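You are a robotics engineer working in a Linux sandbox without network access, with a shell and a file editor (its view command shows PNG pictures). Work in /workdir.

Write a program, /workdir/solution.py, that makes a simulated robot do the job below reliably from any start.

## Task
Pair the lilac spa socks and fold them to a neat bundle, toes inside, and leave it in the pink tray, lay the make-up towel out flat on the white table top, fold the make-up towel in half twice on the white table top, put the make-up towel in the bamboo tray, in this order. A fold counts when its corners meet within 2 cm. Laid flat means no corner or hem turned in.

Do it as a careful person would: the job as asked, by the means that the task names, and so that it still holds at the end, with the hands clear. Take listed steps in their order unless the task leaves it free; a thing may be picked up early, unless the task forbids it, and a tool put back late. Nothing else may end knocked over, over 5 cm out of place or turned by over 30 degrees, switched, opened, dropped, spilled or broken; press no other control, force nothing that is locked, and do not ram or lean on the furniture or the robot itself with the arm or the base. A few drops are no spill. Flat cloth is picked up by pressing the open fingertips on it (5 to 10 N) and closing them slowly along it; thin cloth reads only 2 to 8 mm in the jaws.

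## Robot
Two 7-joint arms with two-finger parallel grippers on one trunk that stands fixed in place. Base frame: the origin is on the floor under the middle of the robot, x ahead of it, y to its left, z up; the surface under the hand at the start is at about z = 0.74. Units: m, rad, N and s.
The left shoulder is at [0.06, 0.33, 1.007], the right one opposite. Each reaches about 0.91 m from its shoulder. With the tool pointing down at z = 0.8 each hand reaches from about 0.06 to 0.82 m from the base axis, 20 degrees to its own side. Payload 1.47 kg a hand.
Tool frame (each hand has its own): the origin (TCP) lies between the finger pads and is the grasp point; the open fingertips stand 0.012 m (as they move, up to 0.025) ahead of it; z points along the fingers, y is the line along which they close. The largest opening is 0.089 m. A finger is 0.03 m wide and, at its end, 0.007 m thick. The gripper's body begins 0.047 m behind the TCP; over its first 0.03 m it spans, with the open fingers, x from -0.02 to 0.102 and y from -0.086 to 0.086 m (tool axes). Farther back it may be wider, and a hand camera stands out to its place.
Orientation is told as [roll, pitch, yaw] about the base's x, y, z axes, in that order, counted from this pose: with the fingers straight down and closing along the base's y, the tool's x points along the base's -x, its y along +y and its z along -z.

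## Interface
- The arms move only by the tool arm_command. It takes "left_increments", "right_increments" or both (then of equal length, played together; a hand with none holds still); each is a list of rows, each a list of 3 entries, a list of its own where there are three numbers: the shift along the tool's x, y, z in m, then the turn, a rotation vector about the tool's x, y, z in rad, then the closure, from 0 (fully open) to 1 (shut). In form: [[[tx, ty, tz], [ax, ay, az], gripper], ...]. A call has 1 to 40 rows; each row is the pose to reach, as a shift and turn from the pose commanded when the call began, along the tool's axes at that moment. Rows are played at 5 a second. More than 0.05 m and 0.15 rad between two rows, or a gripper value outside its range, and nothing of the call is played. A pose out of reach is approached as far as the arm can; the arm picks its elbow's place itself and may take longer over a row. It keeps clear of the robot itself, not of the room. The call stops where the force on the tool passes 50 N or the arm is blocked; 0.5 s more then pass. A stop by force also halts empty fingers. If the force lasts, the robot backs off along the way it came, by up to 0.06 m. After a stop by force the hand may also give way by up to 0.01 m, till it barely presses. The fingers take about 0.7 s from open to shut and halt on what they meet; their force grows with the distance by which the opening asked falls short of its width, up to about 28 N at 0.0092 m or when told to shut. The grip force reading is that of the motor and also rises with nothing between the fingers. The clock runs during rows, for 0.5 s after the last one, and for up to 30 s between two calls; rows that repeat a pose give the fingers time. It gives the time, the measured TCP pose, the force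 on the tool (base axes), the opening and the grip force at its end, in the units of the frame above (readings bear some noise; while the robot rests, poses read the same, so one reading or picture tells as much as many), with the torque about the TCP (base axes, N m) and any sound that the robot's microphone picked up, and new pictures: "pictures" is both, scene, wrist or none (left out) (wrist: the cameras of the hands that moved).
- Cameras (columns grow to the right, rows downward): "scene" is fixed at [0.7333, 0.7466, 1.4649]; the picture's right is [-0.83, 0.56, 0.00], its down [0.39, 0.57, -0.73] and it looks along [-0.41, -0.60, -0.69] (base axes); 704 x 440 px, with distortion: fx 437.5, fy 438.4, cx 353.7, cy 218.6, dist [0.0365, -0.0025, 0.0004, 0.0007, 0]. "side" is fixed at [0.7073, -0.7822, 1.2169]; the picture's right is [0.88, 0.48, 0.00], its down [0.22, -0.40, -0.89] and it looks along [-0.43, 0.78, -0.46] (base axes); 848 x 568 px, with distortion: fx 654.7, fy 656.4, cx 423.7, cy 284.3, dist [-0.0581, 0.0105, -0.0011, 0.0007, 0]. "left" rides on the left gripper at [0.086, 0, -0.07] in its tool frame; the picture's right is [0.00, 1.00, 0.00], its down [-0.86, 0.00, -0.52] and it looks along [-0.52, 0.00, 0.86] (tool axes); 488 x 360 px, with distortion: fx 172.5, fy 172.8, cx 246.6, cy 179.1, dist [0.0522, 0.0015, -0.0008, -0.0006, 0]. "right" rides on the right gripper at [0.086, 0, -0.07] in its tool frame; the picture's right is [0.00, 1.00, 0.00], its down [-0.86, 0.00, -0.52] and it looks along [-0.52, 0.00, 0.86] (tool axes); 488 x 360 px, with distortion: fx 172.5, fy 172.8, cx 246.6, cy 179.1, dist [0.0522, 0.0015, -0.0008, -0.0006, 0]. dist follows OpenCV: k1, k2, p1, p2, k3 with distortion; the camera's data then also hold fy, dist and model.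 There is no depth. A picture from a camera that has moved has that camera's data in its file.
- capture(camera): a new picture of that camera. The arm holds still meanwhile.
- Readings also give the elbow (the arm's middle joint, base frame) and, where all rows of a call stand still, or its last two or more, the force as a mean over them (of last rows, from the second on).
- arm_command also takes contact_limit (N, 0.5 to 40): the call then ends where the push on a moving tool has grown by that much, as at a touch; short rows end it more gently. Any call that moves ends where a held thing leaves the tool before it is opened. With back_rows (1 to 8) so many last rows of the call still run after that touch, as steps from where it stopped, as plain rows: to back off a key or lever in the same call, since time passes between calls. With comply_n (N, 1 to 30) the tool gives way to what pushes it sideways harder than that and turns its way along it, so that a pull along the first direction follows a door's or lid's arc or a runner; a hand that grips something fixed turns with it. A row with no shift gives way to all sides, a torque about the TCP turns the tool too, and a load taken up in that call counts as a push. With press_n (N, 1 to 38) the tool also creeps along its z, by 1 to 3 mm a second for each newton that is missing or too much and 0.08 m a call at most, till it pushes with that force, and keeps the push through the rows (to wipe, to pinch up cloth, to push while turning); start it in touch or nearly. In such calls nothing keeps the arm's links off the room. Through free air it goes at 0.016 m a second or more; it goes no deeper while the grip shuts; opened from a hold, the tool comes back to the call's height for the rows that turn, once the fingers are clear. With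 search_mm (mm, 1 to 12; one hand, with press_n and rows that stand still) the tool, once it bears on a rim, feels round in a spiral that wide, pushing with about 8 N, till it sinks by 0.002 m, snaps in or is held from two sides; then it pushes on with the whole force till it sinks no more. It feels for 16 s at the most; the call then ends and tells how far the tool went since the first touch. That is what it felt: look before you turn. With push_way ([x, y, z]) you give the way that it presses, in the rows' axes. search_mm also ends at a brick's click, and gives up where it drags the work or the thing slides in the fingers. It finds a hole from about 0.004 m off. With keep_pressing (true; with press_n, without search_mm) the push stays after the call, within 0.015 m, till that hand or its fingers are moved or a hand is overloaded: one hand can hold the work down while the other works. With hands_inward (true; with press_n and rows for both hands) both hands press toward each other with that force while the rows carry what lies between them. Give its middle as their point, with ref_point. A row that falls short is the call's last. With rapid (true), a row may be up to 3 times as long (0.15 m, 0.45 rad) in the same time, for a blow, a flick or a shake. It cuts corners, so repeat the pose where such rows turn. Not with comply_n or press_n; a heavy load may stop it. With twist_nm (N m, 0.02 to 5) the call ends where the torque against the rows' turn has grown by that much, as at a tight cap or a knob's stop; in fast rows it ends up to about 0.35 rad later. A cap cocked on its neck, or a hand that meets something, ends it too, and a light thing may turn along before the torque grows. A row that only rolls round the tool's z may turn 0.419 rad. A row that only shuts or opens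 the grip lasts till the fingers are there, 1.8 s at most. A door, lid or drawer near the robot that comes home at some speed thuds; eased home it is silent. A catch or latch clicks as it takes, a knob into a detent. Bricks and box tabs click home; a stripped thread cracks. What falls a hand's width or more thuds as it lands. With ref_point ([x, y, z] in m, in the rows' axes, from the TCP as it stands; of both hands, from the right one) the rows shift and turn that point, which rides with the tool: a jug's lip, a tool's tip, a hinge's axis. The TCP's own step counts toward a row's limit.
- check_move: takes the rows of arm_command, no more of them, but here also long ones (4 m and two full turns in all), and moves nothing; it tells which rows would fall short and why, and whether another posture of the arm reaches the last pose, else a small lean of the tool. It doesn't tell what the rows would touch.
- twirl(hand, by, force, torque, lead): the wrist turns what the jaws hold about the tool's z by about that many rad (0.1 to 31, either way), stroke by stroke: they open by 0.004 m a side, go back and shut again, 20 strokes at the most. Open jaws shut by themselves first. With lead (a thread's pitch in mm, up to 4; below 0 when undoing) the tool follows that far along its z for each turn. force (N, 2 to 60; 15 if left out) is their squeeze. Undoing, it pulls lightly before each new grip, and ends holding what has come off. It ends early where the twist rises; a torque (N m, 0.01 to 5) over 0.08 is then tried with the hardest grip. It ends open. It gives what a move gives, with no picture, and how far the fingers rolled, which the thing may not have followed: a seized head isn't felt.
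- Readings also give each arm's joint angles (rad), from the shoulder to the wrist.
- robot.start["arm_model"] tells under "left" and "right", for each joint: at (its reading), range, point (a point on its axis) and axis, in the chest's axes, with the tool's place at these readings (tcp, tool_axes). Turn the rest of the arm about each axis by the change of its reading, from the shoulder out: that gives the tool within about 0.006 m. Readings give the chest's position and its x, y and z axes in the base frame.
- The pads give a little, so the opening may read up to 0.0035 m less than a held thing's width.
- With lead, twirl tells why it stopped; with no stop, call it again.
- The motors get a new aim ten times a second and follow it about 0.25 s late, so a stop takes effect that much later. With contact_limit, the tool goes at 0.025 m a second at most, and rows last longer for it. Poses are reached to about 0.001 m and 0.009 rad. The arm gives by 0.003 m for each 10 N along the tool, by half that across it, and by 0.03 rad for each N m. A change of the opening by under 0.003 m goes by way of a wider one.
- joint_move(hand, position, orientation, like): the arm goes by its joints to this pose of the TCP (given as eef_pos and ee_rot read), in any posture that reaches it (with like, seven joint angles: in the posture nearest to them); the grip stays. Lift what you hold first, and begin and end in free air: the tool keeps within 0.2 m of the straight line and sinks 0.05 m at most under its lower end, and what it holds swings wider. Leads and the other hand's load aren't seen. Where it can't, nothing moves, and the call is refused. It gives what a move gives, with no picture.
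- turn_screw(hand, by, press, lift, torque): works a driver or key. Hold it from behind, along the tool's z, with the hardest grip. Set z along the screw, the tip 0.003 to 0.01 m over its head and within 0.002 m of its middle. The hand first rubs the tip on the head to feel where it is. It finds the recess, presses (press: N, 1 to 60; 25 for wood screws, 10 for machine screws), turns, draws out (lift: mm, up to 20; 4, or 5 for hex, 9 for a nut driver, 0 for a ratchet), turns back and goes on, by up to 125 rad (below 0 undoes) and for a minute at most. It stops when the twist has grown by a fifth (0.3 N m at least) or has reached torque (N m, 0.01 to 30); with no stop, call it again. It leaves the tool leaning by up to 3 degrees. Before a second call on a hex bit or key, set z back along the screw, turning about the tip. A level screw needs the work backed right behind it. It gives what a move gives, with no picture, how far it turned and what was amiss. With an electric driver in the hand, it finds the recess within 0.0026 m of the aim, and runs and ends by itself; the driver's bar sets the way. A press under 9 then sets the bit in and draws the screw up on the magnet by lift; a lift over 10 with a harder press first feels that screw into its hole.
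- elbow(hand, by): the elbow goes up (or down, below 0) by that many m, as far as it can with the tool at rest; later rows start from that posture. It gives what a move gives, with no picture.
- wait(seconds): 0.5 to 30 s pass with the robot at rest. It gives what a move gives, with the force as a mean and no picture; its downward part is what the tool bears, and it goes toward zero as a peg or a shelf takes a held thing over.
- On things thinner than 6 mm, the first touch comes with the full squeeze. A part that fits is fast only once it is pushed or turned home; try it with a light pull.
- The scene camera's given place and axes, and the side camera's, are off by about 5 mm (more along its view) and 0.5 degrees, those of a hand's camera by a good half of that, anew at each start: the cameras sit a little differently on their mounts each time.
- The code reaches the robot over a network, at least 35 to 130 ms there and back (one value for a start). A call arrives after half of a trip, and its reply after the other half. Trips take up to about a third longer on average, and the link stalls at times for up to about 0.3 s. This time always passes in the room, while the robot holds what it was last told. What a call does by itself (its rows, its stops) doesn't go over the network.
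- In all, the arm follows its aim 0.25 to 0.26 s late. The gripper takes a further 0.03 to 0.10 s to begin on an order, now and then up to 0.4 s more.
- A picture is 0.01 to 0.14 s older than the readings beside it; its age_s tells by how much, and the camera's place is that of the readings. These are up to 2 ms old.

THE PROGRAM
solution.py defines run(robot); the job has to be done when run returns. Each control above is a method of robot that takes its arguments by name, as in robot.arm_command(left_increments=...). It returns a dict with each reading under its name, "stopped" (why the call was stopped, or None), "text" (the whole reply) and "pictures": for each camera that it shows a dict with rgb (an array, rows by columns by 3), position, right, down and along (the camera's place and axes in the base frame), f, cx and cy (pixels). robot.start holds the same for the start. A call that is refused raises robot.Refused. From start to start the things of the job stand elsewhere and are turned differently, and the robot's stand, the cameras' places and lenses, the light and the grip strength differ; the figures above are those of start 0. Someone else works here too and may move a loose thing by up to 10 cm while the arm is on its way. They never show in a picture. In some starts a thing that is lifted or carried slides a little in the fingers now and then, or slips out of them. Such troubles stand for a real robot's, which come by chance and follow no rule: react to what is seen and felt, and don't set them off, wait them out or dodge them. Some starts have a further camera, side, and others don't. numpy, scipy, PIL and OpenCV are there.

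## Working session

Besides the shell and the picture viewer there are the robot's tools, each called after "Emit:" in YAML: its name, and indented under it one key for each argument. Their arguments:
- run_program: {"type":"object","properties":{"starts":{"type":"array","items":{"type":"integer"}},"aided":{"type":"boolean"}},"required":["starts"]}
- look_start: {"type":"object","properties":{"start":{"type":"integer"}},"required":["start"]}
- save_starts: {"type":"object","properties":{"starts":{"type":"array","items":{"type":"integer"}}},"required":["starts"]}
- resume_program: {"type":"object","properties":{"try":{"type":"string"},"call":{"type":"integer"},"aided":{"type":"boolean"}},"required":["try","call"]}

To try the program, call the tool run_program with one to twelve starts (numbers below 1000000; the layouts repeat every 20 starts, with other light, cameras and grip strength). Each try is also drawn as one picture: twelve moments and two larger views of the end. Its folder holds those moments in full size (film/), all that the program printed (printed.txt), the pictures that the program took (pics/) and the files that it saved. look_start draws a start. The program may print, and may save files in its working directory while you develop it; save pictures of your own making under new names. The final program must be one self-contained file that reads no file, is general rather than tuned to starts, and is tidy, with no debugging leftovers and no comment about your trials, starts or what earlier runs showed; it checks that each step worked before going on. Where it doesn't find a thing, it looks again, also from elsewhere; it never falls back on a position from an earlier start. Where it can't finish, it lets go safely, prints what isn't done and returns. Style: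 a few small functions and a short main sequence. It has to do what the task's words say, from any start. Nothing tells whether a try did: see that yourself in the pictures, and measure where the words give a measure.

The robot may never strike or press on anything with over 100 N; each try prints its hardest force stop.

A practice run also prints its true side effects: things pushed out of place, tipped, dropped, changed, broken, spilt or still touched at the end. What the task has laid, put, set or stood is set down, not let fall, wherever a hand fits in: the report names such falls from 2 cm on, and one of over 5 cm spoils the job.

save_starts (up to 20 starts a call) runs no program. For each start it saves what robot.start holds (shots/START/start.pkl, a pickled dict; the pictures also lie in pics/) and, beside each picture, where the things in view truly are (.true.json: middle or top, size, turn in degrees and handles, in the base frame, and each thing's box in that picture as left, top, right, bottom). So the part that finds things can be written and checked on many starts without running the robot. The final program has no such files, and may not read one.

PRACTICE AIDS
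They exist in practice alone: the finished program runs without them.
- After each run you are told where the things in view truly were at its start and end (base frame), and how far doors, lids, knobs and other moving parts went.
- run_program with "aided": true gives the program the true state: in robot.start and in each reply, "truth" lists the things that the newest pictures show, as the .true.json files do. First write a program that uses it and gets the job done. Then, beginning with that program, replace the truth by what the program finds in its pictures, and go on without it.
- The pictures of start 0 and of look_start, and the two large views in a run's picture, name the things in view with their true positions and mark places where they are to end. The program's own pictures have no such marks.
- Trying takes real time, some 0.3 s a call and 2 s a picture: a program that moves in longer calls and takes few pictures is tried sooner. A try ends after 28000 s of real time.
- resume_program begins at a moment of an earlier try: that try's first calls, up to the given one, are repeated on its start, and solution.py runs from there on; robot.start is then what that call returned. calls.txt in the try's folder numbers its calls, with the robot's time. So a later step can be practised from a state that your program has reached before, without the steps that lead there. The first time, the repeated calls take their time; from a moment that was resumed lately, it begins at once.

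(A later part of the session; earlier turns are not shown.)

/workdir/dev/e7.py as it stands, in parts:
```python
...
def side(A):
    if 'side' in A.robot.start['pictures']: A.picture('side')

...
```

```bash
cd /workdir && cat > dev/hg.py <<'E'
# hang lengths before drapes
import sys,re,numpy as np
from scipy.spatial.transform import Rotation
D=np.diag([-1.,1,-1])
for s in sys.argv[2:]:
    L=open(f'/workdir/runs/{sys.argv[1]}_start{s}/log.txt').read().split('\n'); rec=None
    for a,b in zip(L,L[1:]):
        m=re.findall(r'[LR] p=(\[.*?\]) r=(\[.*?\])',a); t=re.search(r"capture side.*\('make', (.*?), None\)",b)
        if len(m)==2 and t:
            P=np.array([eval(p)+0.025*(Rotation.from_euler('xyz',eval(r)).as_matrix()@D)[:,2] for p,r in m])
            if P[:,2].min()>0.93:
                C=np.array(eval(t[1])[1]); c=eval(t[1])[0]; rec=(P,C,c)
        if a.startswith('LOOK') and rec:
            P,C,c=rec; rec=None
            if 'LOOK M' in a: continue
            low=C[C[:,2]<0.83]
            print(s,'fold' if abs(P[0,0]-P[1,0])>0.15 else 'spread',P.mean(0).round(3),'hang',(P[:,2].mean()-low[:,2]).round(3),'off',(low[:,:2]-P.mean(0)[:2])[:,int(abs(P[0,0]-P[1,0])>0.15)].round(3),'c',round(P[:,2].mean()-c[2],3),a.split(' ',3)[3][:26])
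E
python dev/hg.py 018 161 168 170 171 173 175 176 178 164 165 167 179
```

```text
161 spread [ 0.787 -0.057  1.049] hang [0.269] off [-0.011] c 0.12 0.1232 0.446 0.299 0.92 [(
161 spread [ 0.787 -0.056  1.05 ] hang [0.255 0.28 ] off [-0.02 -0.03] c 0.139 0.1296 0.452 0.298 0.96 [(
161 fold [ 0.547 -0.226  1.003] hang [0.21  0.205] off [0.026 0.04 ] c 0.106 0.0654 0.299 0.225 0.97 [(
161 spread [ 0.788 -0.055  1.051] hang [0.243 0.264] off [-0.04  -0.015] c 0.123 0.1253 0.444 0.299 0.94 [(
161 spread [ 0.787 -0.057  1.05 ] hang [0.261 0.26 ] off [-0.028 -0.029] c 0.126 0.1288 0.45 0.298 0.96 [(9
161 fold [ 0.549 -0.224  1.002] hang [0.21  0.209] off [0.022 0.022] c 0.105 0.0655 0.294 0.231 0.96 [(
168 spread [ 0.786 -0.055  1.051] hang [0.244 0.236] off [-0.02  -0.029] c 0.118 0.1259 0.446 0.3 0.94 [(80
168 spread [ 0.787 -0.056  1.049] hang [0.261 0.244] off [-0.025 -0.03 ] c 0.126 0.1194 0.452 0.277 0.95 [(
168 spread [ 0.217 -0.05   1.052] hang [0.261 0.259] off [0.018 0.008] c 0.139 0.1281 0.447 0.298 0.96 [(
168 fold [ 0.525 -0.22   0.998] hang [0.208 0.2  ] off [-0.033  0.006] c 0.104 0.0668 0.298 0.23 0.97 [(9
168 spread [ 0.787 -0.051  1.051] hang [0.253] off [-0.06] c 0.079 0.0637 0.45 0.252 0.56 [(5
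168 spread [ 0.787 -0.05   1.05 ] hang [0.265 0.262] off [-0.008 -0.005] c 0.127 0.1259 0.447 0.296 0.95 [(
168 fold [ 0.539 -0.218  1.   ] hang [0.212 0.213 0.183 0.205] off [ 0.022 -0.017 -0.018  0.037] c 0.105 0.0657 0.297 0.229 0.97 [(
170 spread [ 0.788 -0.021  1.052] hang [0.25] off [0.065] c 0.126 0.1176 0.442 0.299 0.89 [(
170 spread [ 0.784 -0.025  1.052] hang [0.255 0.265 0.23 ] off [-0.027 -0.005  0.006] c 0.129 0.1279 0.45 0.3 0.95 [(82,
170 fold [ 0.543 -0.222  0.999] hang [0.189 0.213] off [-0.018  0.022] c 0.105 0.0673 0.309 0.238 0.92 [(
170 spread [ 0.788 -0.019  1.052] hang [0.234] off [-0.095] c 0.075 0.0529 0.442 0.21 0.57 [(5
170 spread [ 0.786 -0.022  1.051] hang [0.238 0.277] off [-0.024  0.009] c 0.131 0.1275 0.456 0.296 0.94 [(
170 fold [ 0.567 -0.223  1.006] hang [0.201 0.205] off [-0.021  0.026] c 0.103 0.0644 0.302 0.225 0.95 [(
171 spread [ 0.787 -0.049  1.051] hang [0.259] off [0.049] c 0.129 0.1212 0.452 0.302 0.89 [(
171 spread [ 0.788 -0.05   1.05 ] hang [0.273 0.294] off [-0.027 -0.044] c 0.149 0.1312 0.457 0.301 0.96 [(
171 fold [ 0.562 -0.222  1.002] hang [0.211 0.197] off [0.024 0.017] c 0.105 0.0658 0.299 0.227 0.97 [(
171 spread [ 0.787 -0.05   1.049] hang [0.242] off [-0.021] c 0.136 0.1278 0.454 0.305 0.92 [(
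171 spread [ 0.787 -0.05   1.051] hang [0.262] off [-0.028] c 0.131 0.1306 0.456 0.3 0.95 [(82
171 fold [ 0.537 -0.224  1.004] hang [0.21  0.206 0.209] off [-0.019 -0.031  0.002] c 0.107 0.0672 0.298 0.231 0.98 [(
173 spread [ 0.787 -0.055  1.05 ] hang [0.267 0.261] off [-0.026 -0.016] c 0.128 0.1277 0.452 0.3 0.94 [(85
173 fold [ 0.54  -0.221  0.999] hang [0.211 0.206] off [0.032 0.043] c 0.107 0.0674 0.296 0.234 0.97 [(
173 spread [ 0.217 -0.057  1.05 ] hang [] off [] c 0.076 0.0646 0.44 0.273 0.54 [(8
173 spread [ 0.786 -0.058  1.049] hang [0.235] off [0.039] c 0.116 0.1288 0.451 0.302 0.95 [(
173 fold [ 0.558 -0.219  0.999] hang [0.209 0.208] off [0.025 0.044] c 0.105 0.0658 0.297 0.228 0.97 [(
175 spread [ 0.787 -0.111  1.05 ] hang [0.257 0.262] off [-0.03  -0.008] c 0.126 0.1319 0.458 0.301 0.96 [(
175 fold [ 0.544 -0.226  1.003] hang [0.207 0.207] off [-0.04  -0.026] c 0.106 0.0679 0.302 0.232 0.97 [(
175 spread [ 0.788 -0.109  1.049] hang [0.277] off [0.019] c 0.137 0.1249 0.455 0.304 0.9 [(5
175 spread [ 0.787 -0.11   1.052] hang [0.279 0.263] off [-0.015 -0.001] c 0.133 0.1313 0.457 0.303 0.95 [(
175 fold [ 0.563 -0.223  1.004] hang [0.212 0.21 ] off [0.017 0.02 ] c 0.106 0.0676 0.301 0.232 0.97 [(
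176 spread [ 0.789 -0.092  1.05 ] hang [0.263 0.259 0.242] off [-0.019 -0.005  0.   ] c 0.127 0.1281 0.452 0.295 0.96 [(
176 fold [ 0.545 -0.226  1.002] hang [0.211 0.197] off [0.027 0.025] c 0.106 0.063 0.296 0.22 0.97 [(90
176 spread [ 0.788 -0.093  1.051] hang [0.224] off [0.052] c 0.129 0.1235 0.449 0.298 0.92 [(
178 spread [ 0.788 -0.092  1.05 ] hang [0.242] off [-0.013] c 0.119 0.1255 0.453 0.295 0.94 [(
178 spread [ 0.786 -0.092  1.051] hang [0.267 0.259] off [-0.043 -0.025] c 0.132 0.1283 0.453 0.298 0.95 [(
178 fold [ 0.526 -0.223  1.001] hang [0.212] off [0.029] c 0.105 0.0656 0.296 0.229 0.97 [(
178 spread [ 0.216 -0.092  1.051] hang [0.225] off [-0.011] c 0.092 0.0888 0.441 0.299 0.67 [(
178 spread [ 0.218 -0.092  1.049] hang [0.246] off [0.038] c 0.132 0.1231 0.448 0.294 0.93 [(
178 spread [ 0.217 -0.092  1.049] hang [0.255 0.264] off [0.034 0.025] c 0.125 0.1292 0.452 0.298 0.96 [(
178 fold [ 0.53  -0.222  1.002] hang [0.21  0.207] off [0.012 0.041] c 0.108 0.0663 0.294 0.233 0.97 [(
164 spread [ 0.787 -0.056  1.051] hang [0.24] off [-0.015] c 0.103 0.1029 0.437 0.294 0.8 [(9
164 spread [ 0.786 -0.056  1.05 ] hang [0.261] off [0.02] c 0.132 0.1249 0.45 0.293 0.95 [(1
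164 spread [ 0.786 -0.056  1.052] hang [0.279 0.243] off [0.026 0.017] c 0.142 0.1291 0.454 0.298 0.95 [(
164 fold [ 0.553 -0.224  1.   ] hang [0.214 0.204] off [0.024 0.029] c 0.105 0.0657 0.304 0.225 0.96 [(
165 spread [ 0.788 -0.145  1.052] hang [0.232 0.26 ] off [0.002 0.011] c 0.132 0.1261 0.453 0.299 0.93 [(
165 fold [ 0.531 -0.253  1.   ] hang [0.206 0.205 0.209 0.213] off [ 0.025 -0.027 -0.033  0.02 ] c 0.108 0.0676 0.302 0.23 0.97 [(9
165 spread [ 0.786 -0.146  1.048] hang [0.244 0.255 0.238] off [-0.017  0.017  0.022] c 0.135 0.1275 0.452 0.301 0.94 [(
165 spread [ 0.787 -0.146  1.051] hang [0.262 0.263] off [-0.038  0.027] c 0.133 0.1267 0.455 0.3 0.93 [(77
165 spread [ 0.218 -0.146  1.049] hang [0.274] off [0.036] c 0.126 0.1274 0.455 0.296 0.94 [(
167 spread [ 0.787 -0.05   1.05 ] hang [0.23] off [-0.063] c 0.076 0.0556 0.479 0.217 0.53 [(
167 spread [ 0.787 -0.049  1.049] hang [0.265 0.244] off [-0.053 -0.018] c 0.134 0.1209 0.448 0.3 0.9 [(94,
167 spread [ 0.786 -0.05   1.051] hang [0.264 0.261 0.261] off [-0.008 -0.006 -0.006] c 0.129 0.1268 0.452 0.297 0.95 [(
167 fold [ 0.543 -0.23   1.001] hang [0.208 0.204] off [0.034 0.033] c 0.104 0.0627 0.296 0.217 0.98 [(
179 spread [ 0.788 -0.104  1.05 ] hang [] off [] c 0.112 0.1136 0.443 0.29 0.89 [(8
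179 spread [ 0.786 -0.104  1.05 ] hang [0.259 0.262] off [-0.033 -0.028] c 0.129 0.1167 0.444 0.276 0.95 [(
179 spread [ 0.786 -0.103  1.051] hang [0.241 0.239] off [-0.009 -0.03 ] c 0.113 0.1087 0.445 0.257 0.95 [(
179 spread [ 0.788 -0.104  1.051] hang [0.261 0.289] off [-0.022 -0.027] c 0.139 0.1241 0.443 0.294 0.95 [(
179 spread [ 0.786 -0.103  1.052] hang [0.277 0.263] off [-0.033 -0.024] c 0.133 0.1257 0.445 0.292 0.97 [(
179 fold [ 0.535 -0.227  1.002] hang [0.209 0.205 0.213] off [ 0.012 -0.026  0.001] c 0.107 0.0628 0.29 0.224 0.97 [(9
179 spread [ 0.787 -0.102  1.049] hang [] off [] c 0.117 0.1072 0.417 0.299 0.86 [(
179 spread [ 0.788 -0.103  1.051] hang [] off [] c 0.087 0.0768 0.514 0.239 0.63 [(
179 spread [ 0.787 -0.104  1.049] hang [0.261] off [0.037] c 0.127 0.1228 0.449 0.291 0.94 [(
```

```bash
cd /workdir && cat > dev/pl.py <<'E'
# fingertips at press / landing against true corners in fold 2
import sys,re,numpy as np
from scipy.spatial.transform import Rotation
D=np.diag([-1.,1,-1]); A=[]
def tips(a):
    m=re.findall(r'[LR] p=(\[.*?\]) r=(\[.*?\])',a)
    return np.array([eval(p)+0.025*(Rotation.from_euler('xyz',eval(r)).as_matrix()@D)[:,2] for p,r in m])
for s in sys.argv[2:]:
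  for txt in open(f'/workdir/runs/{sys.argv[1]}_start{s}/log.txt').read().split('\nFOLD')[1:]:
    L=txt.split('\n'); depth=eval(L[0])[0]
    k=next((i for i,l in enumerate(L) if 'press_n' in l),None)
    if k is None: continue
    t=[re.search(r"\('make', (.*?), None\)",l) for l in L[:k]]; C=np.array(eval([x for x in t if x][-1][1])[1])
    far=np.array(sorted(sorted(C.tolist())[2:],key=lambda p:-p[1])); near=np.array(sorted(sorted(C.tolist())[:2],key=lambda p:-p[1]))
    hov=tips(L[[i for i in range(k) if ' arm ' in L[i]][-1]]); P=tips(L[k])
    moves=[tips(l) for l in L[k:k+40] if ' arm ' in l]; moves=[m for m in moves if len(m)==2]
    j=next((i for i,m in enumerate(moves) if m[0,0]<0.44 and m[0,2]<0.77),None)
    if j is None: continue
    E=moves[j]; ax=far.mean(0)[:2]-near.mean(0)[:2]; ax/=np.linalg.norm(ax); R=np.array([ax,[-ax[1],ax[0]]])
    a=(far[:,:2]-P[:,:2])@R.T; b=(near[:,:2]-E[:,:2])@R.T
    row=np.r_[a[:,0]+(depth+0.012)/2-depth,a[:,1],-b[:,0]-depth,b[:,1]]*1000; A.append(row)
    print(s,depth,'depth err L,R',row[:2].round(),'inset',row[2:4].round(),'| land short',row[4:6].round(),'inset',row[6:].round(), 'z',far[:,2],near[:,2])
print(np.mean(A,0).round(1),np.std(A,0).round(1))
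E
python dev/pl.py 018 161 168 170 171 173 175 176 178 164 165 167 179
```

```text
161 0.034 depth err L,R [-5.  1.] inset [ 26. -23.] | land short [-9.  0.] inset [ 25. -21.] z [0.763 0.745] [0.767 0.744]
161 0.026 depth err L,R [-3. -2.] inset [ 28. -22.] | land short [-10.  -1.] inset [ 23. -20.] z [0.755 0.747] [0.772 0.748]
168 0.026 depth err L,R [-1.  4.] inset [ 33. -21.] | land short [-1. -0.] inset [ 29. -23.] z [0.752 0.748] [0.757 0.751]
168 0.042 depth err L,R [-2.  0.] inset [ 30. -23.] | land short [-8.  1.] inset [ 26. -21.] z [0.755 0.748] [0.773 0.754]
170 0.042 depth err L,R [-4. -1.] inset [ 26. -20.] | land short [-2.  0.] inset [ 35. -22.] z [0.761 0.752] [0.755 0.746]
170 0.034 depth err L,R [-0.  0.] inset [ 29. -22.] | land short [-9.  3.] inset [ 27. -18.] z [0.755 0.745] [0.771 0.743]
171 0.034 depth err L,R [-7.  1.] inset [ 24. -20.] | land short [-10.  -2.] inset [ 25. -20.] z [0.77  0.743] [0.771 0.748]
171 0.034 depth err L,R [-5. -2.] inset [ 28. -20.] | land short [-3. -4.] inset [ 29. -19.] z [0.758 0.751] [0.754 0.754]
173 0.034 depth err L,R [-1.  2.] inset [ 27. -22.] | land short [-4. -0.] inset [ 25. -22.] z [0.753 0.748] [0.768 0.753]
173 0.026 depth err L,R [-6. -0.] inset [ 26. -25.] | land short [-6.  0.] inset [ 27. -21.] z [0.766 0.743] [0.766 0.749]
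175 0.026 depth err L,R [-7. -3.] inset [ 22. -19.] | land short [-4. -2.] inset [ 29. -21.] z [0.755 0.749] [0.752 0.756]
175 0.042 depth err L,R [-5. -0.] inset [ 24. -19.] | land short [-3. -1.] inset [ 26. -24.] z [0.757 0.744] [0.755 0.743]
176 0.042 depth err L,R [-6. -7.] inset [ 25. -18.] | land short [-8.  3.] inset [ 23. -17.] z [0.767 0.761] [0.773 0.743]
178 0.034 depth err L,R [-7. -2.] inset [ 29. -21.] | land short [-1. -6.] inset [ 30. -21.] z [0.76 0.75] [0.752 0.756]
178 0.034 depth err L,R [-3. -2.] inset [ 30. -22.] | land short [-4.  1.] inset [ 28. -21.] z [0.757 0.746] [0.757 0.743]
164 0.034 depth err L,R [-4.  2.] inset [ 27. -26.] | land short [-3.  4.] inset [ 29. -26.] z [0.763 0.743] [0.757 0.743]
165 0.026 depth err L,R [-1.  5.] inset [ 28. -14.] | land short [-2. -0.] inset [ 31. -21.] z [0.754 0.744] [0.759 0.748]
167 0.042 depth err L,R [-2.  0.] inset [ 33. -23.] | land short [-9.  6.] inset [ 25. -20.] z [0.754 0.743] [0.773 0.743]
179 0.034 depth err L,R [-8.  1.] inset [ 27. -21.] | land short [-1. -2.] inset [ 30. -21.] z [0.767 0.748] [0.753 0.748]
[ -4.   -0.2  27.3 -21.1  -5.1  -0.   27.4 -21. ] [2.3 2.5 2.7 2.7 3.2 2.7 2.9 2. ]
```

```bash
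cd /workdir && mkdir -p old/src8 && cp src/*.py dev/var.py old/src8/ && cat src/g_socks.py | sed -n 1,177p; cat dev/t_mock.py | head -70; cat dev/ed.py
```

```text
# ---------------------------------------------------------------- the socks

SOCK_AREA = 0.034
SOCK_PLACE = np.array([0.5, 0.0])
SOCK_DROP = 0.127
FLAP = 0.135


def ends_for_hands(sock, target):
    """Which hand takes which end of a sock to bring it to the target."""
    return zip(HANDS, ("cuff", "toe") if (sock.chord + target.chord)[1] > 0 else ("toe", "cuff"))


def draw_out(arms, hand, taken, onward):
    """Lays a sock that hangs by one end along the table in a roomy place, with that end pointing onward."""
    room = free_spot(taken, box(0.2, 0.47), SOCK_PLACE)[1]
    yaw = math.pi * round((arms.state(hand)[3] + middle_yaw(hand, room)) / math.tau)
    arms.move({hand: [Pose(at(arms.place(hand), 0.41), None, (0, 0)), Pose(at(room, 0.42), yaw)]})
    drape(arms, {hand: room + 0.155 * onward}, -onward, 0.32)
    let_go(arms, {hand: 0.025 * onward})


def pull_out(arms, mask, taken, tip, outward, onward):
    """Peels a sock up by one end and lays it out elsewhere."""
    hand = "left" if tip[1] + 0.1 * onward[1] > 0 else "right"
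    nip = Nip(hand, tip, -outward, 0.034, 0.005)
    take(arms, [nip], "sock", mask)
    arms.move({hand: [Pose(at(tip - 0.1 * outward, 0.14)), Pose(at(tip - 0.17 * outward, 0.3))]})
    draw_out(arms, hand, taken, onward)


def side_of(sock, name):
    """The way along the table in which that end of the sock points."""
    return Y * np.sign(sock.end(name)[1][1])


def grip_place(mask, clear, sock, name):
    """How far from one end the hollow side can be pinched, and its edge there."""
    def worth(inset):
        edge = sock.hollow_edge(name, inset)
        cloth = sample(mask, edge - np.outer(np.arange(0.006, 0.06, 0.004), sock.hollow)).mean()
        return min(sample(clear, edge + 0.015 * sock.hollow)[0], 0.025) + 0.05 * min(cloth, 0.6)

    inset = max((0.015, 0.03, 0.045, 0.06), key=worth)
    own = mask & (clearance(paint(sock.shape)) < 0.008)
    return inset, edge_of(own, sock.hollow_edge(name, inset), sock.hollow, 0.006)


def carry_sock(arms, mask, taken, sock, target, other):
    """Lifts a sock by both ends of its hollow side and lays it, turned over if need be, in the target's place. If
    one end slips, the other hand lays the sock out."""
    taken, turn = taken | paint(other.shape), wrap(heading(target.chord) - heading(sock.chord))
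    names, nips, ends = dict(ends_for_hands(sock, target)), [], {}
    for hand, name in names.items():
        inset, edge = grip_place(mask, clearance(taken), sock, name)
        ends[hand] = target.hollow_edge(name, inset) - 0.027 * target.hollow
        nips.append(Nip(hand, edge, -sock.hollow, 0.03, 0.004, turn, ends[hand]))
    take(arms, nips, "sock", mask)
    try:
        arms.move({nip.hand: [Pose(at(nip.point + 0.005 * nip.inward, 0.035)),
                              Pose(at(nip.point + 0.06 * nip.inward, 0.185)),
                              Pose(at(ends[nip.hand] - 0.1 * target.hollow, 0.19), nip.yaw + turn, (0, 0))]
                   for nip in nips}, 0.15)
        drape(arms, ends, -target.hollow, SOCK_DROP, 0.003 * (target is other))
    except Mishap:
        empty, hand = sorted(HANDS, key=arms.holds)
        if arms.holds(empty) or not arms.holds(hand) or arms.place(hand)[2] < TABLE + 0.04:
            raise
        arms.move({empty: [Pose(arms.place(empty) + [0, 0, 0.1], opening=OPEN), parked(empty)]})
        return draw_out(arms, hand, taken, side_of(other, names[hand]))
    return let_go(arms, {hand: 0.025 * target.hollow for hand in HANDS})


def same_way(sock, other):
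    """Whether the hands can take one sock onto the other without crossing."""
    side = np.sign((sock.chord + other.chord)[1])
    return min(side * sock.chord[1], side * other.chord[1]) > -0.25


def set_out(arms, mask, taken, socks):
    """Lays one of the socks in a roomy place; one that points the wrong way is turned halfway round."""
    options = []
    for sock, other in (socks, socks[::-1]):
        chords = [Y * np.sign((sock.chord + other.chord)[1])] if same_way(sock, other) else [X, -X]
        for chord, side in itertools.product(chords, (1, -1)):
            shape = sock_at(np.zeros(2), chord, side).shape
            cost, spot = free_spot(taken | paint(other.shape), shape + 0.12 * np.outer(shape @ chord, chord), SOCK_PLACE)
            target = sock_at(spot, chord, side)
            cost += sum(overreach(hand, target.hollow_edge(name, 0.015)) for hand, name in ends_for_hands(target, other))
            options.append((cost + max(0.88 - sock.flatness(mask), 0), sock, target, other))
    cost, sock, target, other = min(options, key=lambda option: option[0])
    dbg("SETOUT", round(float(cost), 3), sock.centre.round(3), target.centre.round(3), target.chord.round(1), target.side)
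    carry_sock(arms, mask, taken, sock, target, other)


def part_socks(arms, table, mask, socks):
    """Takes the upper of two socks off the lower by its freer end and lays it out the same way; gives the lower."""
    upper = upper_sock(table, socks)
    lower = socks[socks[0] is upper]
    off_lower = clearance(paint(lower.shape))
    name = max(("cuff", "toe"), key=lambda name: min(sample(off_lower, upper.end(name)[0])[0], 0.05))
    pull_out(arms, mask, table.taken(but=mask) | paint(lower.shape), *upper.end(name), side_of(lower, name))
    return lower


def bring_together(arms, table, mask, socks, fussy):
    """One step towards socks that lie on each other in a place with room to fold them. Gives a sock whose way
    both now share, if they do."""
    taken = table.taken(but=mask)

    def cramp(sock):
        room = sample(clearance(taken), [sock.cuff, sock.toe]).min()
        dbg("BASE?", sock.centre.round(3), round(float(room), 3), round(sock.flatness(mask), 2))
        return (max(0.06 - room, 0) / 0.03 + (abs(sock.centre[0] - SOCK_PLACE[0]) / 0.19) ** 3 + abs(sock.chord[0]) ** 4
                + max(0.88 - sock.flatness(mask), 0) / 0.05)

    base, sock = sorted(socks, key=cramp)
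    if area(paint(base.shape) & paint(sock.shape)) > 0.004:
        return part_socks(arms, table, mask, socks)
    if same_way(sock, base) and (cramp(base) < 1 or not fussy):
        carry_sock(arms, mask, taken, sock, base, base)
        return base
    set_out(arms, mask, taken, socks)
    return base if sock.chord @ base.chord > 0.3 else None


def untangle(arms, table, mask, onward):
    """Draws the more crumpled sock out by one tip. What trails is a true end, to be taken the next time."""
    part = min(blobs(mask, 0.002), key=lambda part: fit_socks(part, table.seen, 1)[1])
    heap = Patch(part, onward)
    tip = heap.farthest(heap.axis)
    outward = unit(tip - GRID[part & (np.linalg.norm(GRID - tip, axis=2) < 0.06)].mean(0))
    pull_out(arms, mask, table.taken(but=part), tip, outward, onward)


def fold_end(arms, mask, outward, turn, under):
    """Folds the end of the paired socks that points that way onto their middle."""
    edge, outward = limb_end(mask, outward)
    crease = edge - FLAP * outward
    goal = crease + (FLAP - 0.008) * turned(-outward, turn)
    hand = "left" if 2 * edge[1] + goal[1] > 0 else "right"
    fold(arms, [Nip(hand, edge, -outward, 0.034, 0.009, turn, goal)], [crease], [goal], "sock", mask, under)
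    let_go(arms, {hand: 0.039 * unit(goal - crease)})


def sock_job(arms):
    """Pairs, folds and stows the socks; each round does the step that their present shape calls for."""
    pair, folds = None, 0
    for tries in range(ROUNDS):
        try:
            table, mask = find_cloth(arms, "sock")
            patch, (one, one_fit) = Patch(mask), fit_socks(mask, table.seen, 1, pair)
            dbg("LOOK", arms.robot.n, folds, round(area(mask), 4), round(patch.length, 3), round(patch.width, 3), round(one_fit, 3), [(s.ankle.round(3).tolist(), s.side, round(math.degrees(heading(s.chord)))) for s in one])
            if one_fit > 0.8:
                pair, folds = one[0], 1
                fold_end(arms, mask, pair.foot, 0.44 * pair.side, under=0.01)
            elif folds >= 1 and area(mask) < 0.95 * SOCK_AREA and 0.2 < patch.length < 0.33:
                folds = 2
                fold_end(arms, mask, pair.leg, -0.54 * pair.side, under=0.02)
            elif folds == 2 and area(mask) < 0.7 * SOCK_AREA and patch.length <= 0.2:
                inward = across(patch.axis) * -np.sign(across(patch.axis) @ pair.hollow)
                if stow(arms, "sock", "pink", mask, (inward, 0.022, 0.068), lambda bundle: bundle.length < 0.22):
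                    return True
            else:
                folds = 0
                two, two_fit = fit_socks(mask, table.seen, 2, pair)
                dbg("TWO", round(two_fit, 3), [(s.ankle.round(3).tolist(), s.side, round(math.degrees(heading(s.chord))), round(s.flatness(mask), 2)) for s in two])
                if two_fit > 0.7 and min(sock.flatness(mask) for sock in two) > 0.65:
                    pair = bring_together(arms, table, mask, two, fussy=tries < 4)
                else:
                    pair = untangle(arms, table, mask, Y * (-1) ** tries)
        except Mishap as mishap:
            dbg("MISHAP", mishap)
            put_down(arms)
    return False


exec(open('/workdir/dev/mock.py').read())
class SystemExit_(Exception): pass
exec(open('/workdir/dev/var.py').read())
def setup(polys,k=0):
    m=Mock(k,len(sys.argv)>1); m.polys=trays(k)+polys; A=Arms(m); A.k=A.j=0; return (m,A)+find_cloth(A,polys[0][0])
tw=np.array([0.5,-0.14])+turned(box(0.45,0.29),1.5)
m,A,T,mask=setup([('towel',tw)]); p=Patch(mask)
print(lies_flat(mask))
fold_hanging(A,mask,sight(A,p)); print(m.t, A.place('left'), A.place('right'))
for c,a in (((0.53,-0.03),1.5),((0.545,-0.06),1.65),((0.52,0.0),1.6)):
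    print('--',c)
    m,A,T,mask=setup([('towel',np.array(c)+turned(box(0.228,0.295),a))]); next_variant(A)
    fold_over(A,mask,sight(A,Patch(mask,X))); print(m.t, A.place('left'), A.place('right'), A.yaw, m.q)
for k in (0,3):
    print('--',k)
    m,A,T,mask=setup([('towel',np.array([0.46,-0.03])+turned(box(0.225,0.15),1.55))],k); A.j=k
    if k:
        m.t0=0; real=lay_in_tray
        def lay_in_tray(arms,tray,*a,real=real):
            r=real(arms,tray,*a); m.polys=trays(k)+[('towel',tray.centre+turned(box(0.225,0.15),heading(tray.axis)))]; return r
    try_stows(A,mask)
    if k: lay_in_tray=real
    print(m.t)
def sub(f,a,b):
    f='/workdir/src/'+f if '/' not in f else f
    s=open(f).read(); assert s.count(a)==1,(f,a,s.count(a)); open(f,'w').write(s.replace(a,b))
def cut(f,a,b,new):
    f='/workdir/src/'+f if '/' not in f else f
    s=open(f).read(); i=s.index(a); j=s.index(b,i+1) if b else len(s); open(f,'w').write(s[:i]+new+s[j:])
```

```bash
cd /workdir; ls; ls src dev old; wc -l src/*; cat src/a_head.py src/b_geo.py src/c_see.py
```

```text
__pycache__
dev
old
pics
runs
shots
solution.py
src
start0
dev:
a.png
b.png
cp.py
crop.py
d1.py
dbg.py
e1.py
e2.py
e3.py
e4.py
e5.py
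e6.py
e7.py
ed.py
f2.py
f2p.py
fin.py
fl.py
full.py
grips.py
hg.py
ins.py
insp.py
insp2.py
kin.py
lg.py
lib.py
lib0.py
lk.py
lk2.py
looks.py
m0.png
m12.png
m18.png
m6.png
mix.py
mk.sh
mock.py
mont.py
ob1.py
pl.py
pm.py
res.py
runpics.py
sd.py
sd15.py
sel.py
seq.py
socks.py
sum.sh
t_cal.py
t_fit.py
t_flat.py
t_hem.py
t_ik.py
t_mock.py
t_plan.py
t_q6.py
t_reach.py
t_sock.py
t_sock2.py
t_sock3.py
t_tray.py
tc.py
tops.py
tow.py
var.py
vis.py
xc.py
z1.py
z2.py
z3.py
z4.py

old:
src1
src2
src3
src4
src5
src6
src7
src8

src:
a_head.py
b_geo.py
c_see.py
d_sock_see.py
e_arms.py
f_cloth.py
g_socks.py
h_towel.py
i_main.py
   32 src/a_head.py
   54 src/b_geo.py
  240 src/c_see.py
  117 src/d_sock_see.py
  125 src/e_arms.py
  377 src/f_cloth.py
  177 src/g_socks.py
  158 src/h_towel.py
   10 src/i_main.py
 1290 total
"""Pairs, folds and stows the spa socks, then spreads, folds and stows the make-up towel."""
import contextlib
import itertools
import math
import re

import cv2
import numpy as np
from scipy import ndimage, optimize, spatial
from scipy.spatial.transform import Rotation

HANDS = ("left", "right")
OTHER = {"left": "right", "right": "left"}
SIGN = {"left": 1, "right": -1}
SHOULDER = {"left": np.array([0.06, 0.33]), "right": np.array([0.06, -0.33])}
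SHOULDER_Z = 1.007
DOWN = np.diag([-1.0, 1.0, -1.0])
X, Y = np.eye(2)
TABLE, NEAR_EDGE = 0.74, 0.21
OPEN = 0.089
FINGERTIP = 0.025

TOWEL = np.array([0.45, 0.29])
TRAYS = {"pink": (0.215, 0.195), "bamboo": (0.305, 0.225)}
TRAY_RIM, TRAY_FLOOR = 0.035, 0.006
ROUNDS = 12


class Mishap(Exception):
    """A step didn't go as planned, so the cloth has to be let go of and looked at afresh."""


# ---------------------------------------------------------------- geometry

def unit(v):
    return np.asarray(v, float) / max(np.linalg.norm(v), 1e-9)


def way(angle):
    return np.array([math.cos(angle), math.sin(angle)])


def heading(v):
    return math.atan2(v[1], v[0])


def across(v):
    """The vector turned a quarter turn to its left."""
    return np.array([-v[1], v[0]])


def turned(points, angle):
    return np.asarray(points) @ np.array([way(angle), across(way(angle))])


def wrap(angle):
    return (angle + math.pi) % math.tau - math.pi


def gap(a, b):
    return float(np.linalg.norm(np.asarray(a) - b))


def at(point, height):
    """The place that high above a table point."""
    return np.array([point[0], point[1], TABLE + height])


def hand_axes(yaw, lean=(0.0, 0.0)):
    """Tool axes with the fingers down at that yaw, then leant so that they point towards lean (rad)."""
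    tip = Rotation.from_rotvec([lean[1], -lean[0], 0.0])
    return (tip * Rotation.from_euler("z", yaw)).as_matrix() @ DOWN


def box(length, width):
    """Corners of a rectangle round the origin, with its length along x."""
    return np.array([(1, 1), (-1, 1), (-1, -1), (1, -1)]) * (length / 2, width / 2)


def rim_points(polygon, step=0.002):
    """Evenly spaced points round a polygon."""
    closed = np.vstack([polygon, polygon[:1]])
    run = np.r_[0, np.cumsum(np.linalg.norm(np.diff(closed, axis=0), axis=1))]
    return np.column_stack([np.interp(np.arange(0, run[-1], step), run, column) for column in closed.T])


# ---------------------------------------------------------------- seeing

CELL = 0.002
ORIGIN = np.array([0.10, -0.80])
GRID = ORIGIN + CELL * np.dstack(np.mgrid[:470, :850])
# Hue (degrees), its tolerance and the least strength, in log(R/G) and log(B/G) against the white table.
COLOURS = {"sock": (66, 24, 0.14), "towel": (173, 15, 0.2), "pink": (6, 22, 0.12), "bamboo": (-62, 25, 0.32),
           "wood": (-62, 25, 0.17), "any": (0, 181, 0.16)}


def project(pic, points):
    """Pixel columns and rows of base-frame points; far outside the picture for what is behind it."""
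    v = points - pic["position"]
    depth = np.maximum(v @ pic["along"], 1e-3)
    x, y = v @ pic["right"] / depth, v @ pic["down"] / depth
    k1, k2, p1, p2, k3 = pic.get("dist", np.zeros(5))
    r2 = np.minimum(x * x + y * y, 4.0)
    gain = 1 + r2 * (k1 + r2 * (k2 + r2 * k3))
    u = pic["f"] * (x * gain + 2 * p1 * x * y + p2 * (r2 + 2 * x * x)) + pic["cx"]
    w = pic.get("fy", pic["f"]) * (y * gain + p1 * (r2 + 2 * y * y) + 2 * p2 * x * y) + pic["cy"]
    return np.float32(np.where(r2 < 4.0, u, -99)), np.float32(w)


def gripper_pixels(rgb):
    """What the hand's own body and black fingers hide in its camera's picture."""
    rgb = cv2.GaussianBlur(rgb, (0, 0), 1.2).astype(int)
    rows = rgb.shape[0]
    black = (rgb.max(2) < 70) & (np.ptp(rgb, axis=2) < 8 + 0.15 * rgb.max(2))
    black[:int(0.52 * rows)] = False
    black[int(0.885 * rows):] = True
    labels, _ = ndimage.label(ndimage.binary_opening(black, iterations=2))
    return ndimage.binary_dilation(labels == labels[-4, rgb.shape[1] // 2], iterations=4)


class View:
    """A hand camera's picture, read off at a two-dimensional array of places."""

    def __init__(self, pic, places):
        rgb = cv2.GaussianBlur(pic["rgb"].astype("f4"), (0, 0), 0.6)
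        clear = ~gripper_pixels(pic["rgb"])
        chroma = np.log((rgb[..., [0, 2]] + 4) / (rgb[..., [1]] + 4))
        white = clear & (rgb.min(2) > 60) & (rgb.max(2) < 250) & (np.abs(chroma - [0.06, -0.06]).max(2) < 0.14)
        chroma -= np.median(chroma[white], 0) if white.sum() > 200 else [0.06, -0.06]
        layers = np.dstack([chroma, rgb.mean(2), clear]).astype("f4")
        red, blue, self.light, clear = cv2.split(cv2.remap(layers, *project(pic, places), cv2.INTER_LINEAR))
        self.seen = clear > 0.99
        self.hue, self.strength = np.degrees(np.arctan2(blue, red)), np.hypot(red, blue)

    def shows(self, colour):
        hue, tolerance, strength = COLOURS[colour]
        return self.seen & (np.abs((self.hue - hue + 180) % 360 - 180) < tolerance) & (self.strength > strength)


class Table:
    """Pictures laid onto level planes over the table, as maps of square cells."""

    def __init__(self, pics, heights=(0.004,)):
        self.views = [View(pic, np.dstack([GRID, np.full(GRID.shape[:2], TABLE + height)]))
                      for pic in pics for height in heights]
        self.seen = np.any([view.seen for view in self.views], 0)

    def mask(self, colour):
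        """Where all views that show the place agree on that colour."""
        agreed = np.all([view.shows(colour) | ~view.seen for view in self.views], 0)
        return ndimage.binary_opening(agreed & self.seen, np.ones((2, 2)))

    def cloth(self, colour, tray=False):
        """The parts of the table, short of the wall, or of a tray that cloth of this colour covers."""
        parts = blobs(self.mask(colour) & ((GRID[..., 0] < 0.9) | tray), 0.002)
        return ndimage.binary_fill_holes(np.any(parts, 0)) if parts else np.zeros_like(self.seen)

    def taken(self, but):
        """Where the table isn't bare, apart from the cloth that is about to be moved."""
        dark = np.any([view.seen & (view.light < 0.45 * np.median(view.light[view.seen])) for view in self.views], 0)
        things = (self.mask("any") & (clearance(but) > 0.006)) | (dark & (clearance(but) > 0.03))
        return ndimage.binary_opening(things, iterations=3) | ~self.seen

    def line_contrast(self, points, normals):
        """How strongly a thin shadow, as under the edge of an upper layer, follows these points."""
        contrasts = []
        for view in self.views:
            shade = np.log(view.light + 1)
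            ridges = np.maximum(cv2.GaussianBlur(shade, (0, 0), 2.5) - shade, 0)
            seen = sample(clearance(~view.seen), points) > 0.02
            across_line = [sample(ridges, points + offset * normals) for offset in np.arange(-0.012, 0.013, 0.002)]
            contrasts += [np.median(np.max(across_line, 0)[seen])] if seen.sum() > 10 else []
        return np.mean(contrasts) if contrasts else 0.0


def cells(points):
    """Map rows and columns of table points."""
    return (np.asarray(points)[..., :2] - ORIGIN) / CELL


def sample(image, points):
    """Values of a map at table points."""
    return ndimage.map_coordinates(image.astype("f4"), cells(np.atleast_2d(points)).T, order=1, mode="nearest")


def paint(*polygons):
    """A map that is true inside the polygons."""
    image = np.zeros(GRID.shape[:2], np.uint8)
    for polygon in polygons:
        cv2.fillPoly(image, [np.round(cells(polygon)[:, ::-1] * 16).astype(np.int32)], 1, shift=4)
    return image > 0


def area(mask):
    return mask.sum() * CELL ** 2


def clearance(mask):
    """A map of the distance to the nearest true cell."""
    return cv2.distanceTransform((~mask).astype(np.uint8), cv2.DIST_L2, 5) * CELL


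def blobs(mask, least):
    """Connected parts of a map with at least that area, the largest first."""
    count, labels, stats, _ = cv2.connectedComponentsWithStats(mask.astype(np.uint8))
    order = 1 + np.argsort(-stats[1:count, cv2.CC_STAT_AREA])
    return [labels == i for i in order if stats[i, cv2.CC_STAT_AREA] * CELL ** 2 >= least]


def outline(mask):
    """Evenly spaced table points round the largest part of a map."""
    contours, _ = cv2.findContours(mask.astype(np.uint8), cv2.RETR_EXTERNAL, cv2.CHAIN_APPROX_NONE)
    points = ORIGIN + CELL * max(contours, key=cv2.contourArea)[:, 0, ::-1]
    return rim_points(ndimage.gaussian_filter1d(points, 1.0, axis=0, mode="wrap"), CELL)


def covering(values, polygon, coarse):
    """For every coarse-th cell, the mean of a map under the polygon when its origin is laid there."""
    small = cv2.blur(values.astype("f4"), (coarse, coarse))[::coarse, ::coarse]
    corners = polygon[:, ::-1] / (coarse * CELL)
    half = int(np.abs(corners).max()) + 2
    stamp = np.zeros((2 * half + 1, 2 * half + 1), "f4")
    cv2.fillPoly(stamp, [np.round((corners + half) * 16).astype(np.int32)], 1, shift=4)
    return cv2.filter2D(small, -1, stamp / stamp.sum(), borderType=cv2.BORDER_REPLICATE)


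def free_spot(taken, polygon, wanted):
    """How well the polygon can keep clear of things near the wanted place (lower is better), and where."""
    points = GRID[::3, ::3]
    cost = covering(cv2.GaussianBlur(taken.astype("f4"), (0, 0), 8), polygon, 3)
    cost += (((points - wanted) * [1.5, 0.5]) ** 2).sum(2)
    return cost.min(), points[np.unravel_index(cost.argmin(), cost.shape)]


class Corner:
    """A corner of an outline: its point, the way into the cloth, its angle and how much of its point is missing."""

    def __init__(self, rim, index):
        sides = [rim.take(index + way_round * np.arange(6, 22), 0, mode="wrap") for way_round in (1, -1)]
        starts = [side.mean(0) for side in sides]
        ways = [unit(side[8:].mean(0) - side[:8].mean(0)) for side in sides]
        steps = np.linalg.lstsq(np.column_stack([ways[0], -ways[1]]), starts[1] - starts[0], rcond=None)[0]
        self.point, self.inward = rim[index], unit(ways[0] + ways[1])
        self.angle = math.degrees(math.acos(np.clip(ways[0] @ ways[1], -1, 1)))
        self.missing = np.linalg.norm(rim - starts[0] - steps[0] * ways[0], axis=1).min()
        self.flaw = abs(self.angle - 90) / 15 + self.missing / 0.008


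def corners(mask):
    """The corners that stand out of the largest part of a map."""
    rim = outline(mask)
    before, after = np.roll(rim, 15, 0) - rim, np.roll(rim, -15, 0) - rim
    cosine = (before * after).sum(1) / np.linalg.norm(before, axis=1) / np.linalg.norm(after, axis=1)
    peaks = np.nonzero((cosine == ndimage.maximum_filter1d(cosine, 25, mode="wrap")) & (cosine > -0.7))[0]
    found = [Corner(rim, index) for index in peaks]
    return [corner for corner in found if sample(mask, corner.point + 0.012 * corner.inward)[0] > 0.5]


class Patch:
    """The smallest rectangle round the largest part of a map; its long axis points to the given side."""

    def __init__(self, mask, side=Y):
        self.rim = outline(mask)
        centre, size, degrees = cv2.minAreaRect(self.rim.astype("f4"))
        self.centre, self.length, self.width = np.array(centre), max(size), min(size)
        self.axis = way(math.radians(degrees + 90 * (size[1] > size[0])))
        self.axis *= 1 if self.axis @ side >= 0 else -1
        self.filled = area(mask) / (self.length * self.width)

    def farthest(self, outward):
        """The point of the outline that lies farthest that way."""
        return self.rim[np.argmax(self.rim @ outward)]

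    def measures(self, length, width, less, more):
        """Whether the cloth fills a rectangle of that size, give or take so much."""
        excess = np.array([self.length - length, self.width - width])
        return self.filled > 0.86 and np.all(excess > -less) and np.all(excess < more)


def edge_of(mask, middle, outward, width=0.03):
    """Where the cloth ends on a strip that runs outward from a point within it."""
    offsets = GRID[mask] - middle
    along = (offsets @ outward)[np.abs(offsets @ across(outward)) < width / 2]
    if not len(along):
        raise Mishap("the cloth isn't where it was expected")
    return middle + (along.max() + CELL / 2) * outward


def limb_end(mask, outward):
    """The middle of the end of a strip that points about that way, and the way in which it truly points."""
    points = GRID[mask]
    back = (points @ outward).max() - points @ outward
    near, far = (points[np.abs(back - distance) < 0.012].mean(0) for distance in (0.04, 0.1))
    return edge_of(mask, near, unit(near - far)), unit(near - far)


def find_tray(pic, colour, last=None):
    """Middle and long axis of the tray of that colour in a picture, or None. Those of the last sighting stand unless
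    the picture shows them to be wrong."""
    table = Table([pic], (TRAY_RIM - 0.003, 0.012))
    mask = table.mask(colour)
    hidden = np.any([view.shows("sock") | view.shows("towel") | ~view.seen for view in table.views], 0)
    hidden = ndimage.binary_dilation(hidden, iterations=3) | (GRID[..., 0] < NEAR_EDGE) | (table.mask("wood") & ~mask)
    evidence = np.where(hidden, 0.0, 2.0 * mask - 1)
    length, width = TRAYS[colour]
    if last:
        bare = (evidence < 0) & paint(last[0] + turned(box(length - 0.02, width - 0.02), heading(last[1])))
        dbg("BARE", round(area(bare), 4))
        if area(bare) < 0.003:
            return last

    def best_at(angle, coarse):
        inside, around = (covering(evidence, turned(box(length + rim, width + rim), angle), coarse)
                          * (length + rim) * (width + rim) for rim in (0, 0.04))
        score = (2 * inside - around) / (length * width)
        index = np.unravel_index(score.argmax(), score.shape)
        return score[index], angle, GRID[::coarse, ::coarse][index]

    def best_of(angles, coarse):
        return max((best_at(angle, coarse) for angle in angles), key=lambda fit: fit[0])

    rough = best_of(np.radians(np.arange(0, 180, 6)), 4)[1]
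    score, angle, centre = best_of(rough + np.radians(np.arange(-4.5, 5, 1.5)), 2)
    dbg("TRAY", colour, round(float(score), 2), centre.round(3), round(math.degrees(angle)))
    found = score > 0.3 and gap(centre, last[0]) < 0.13 if last else score > 0.6
    return (centre, way(angle)) if found else last
```

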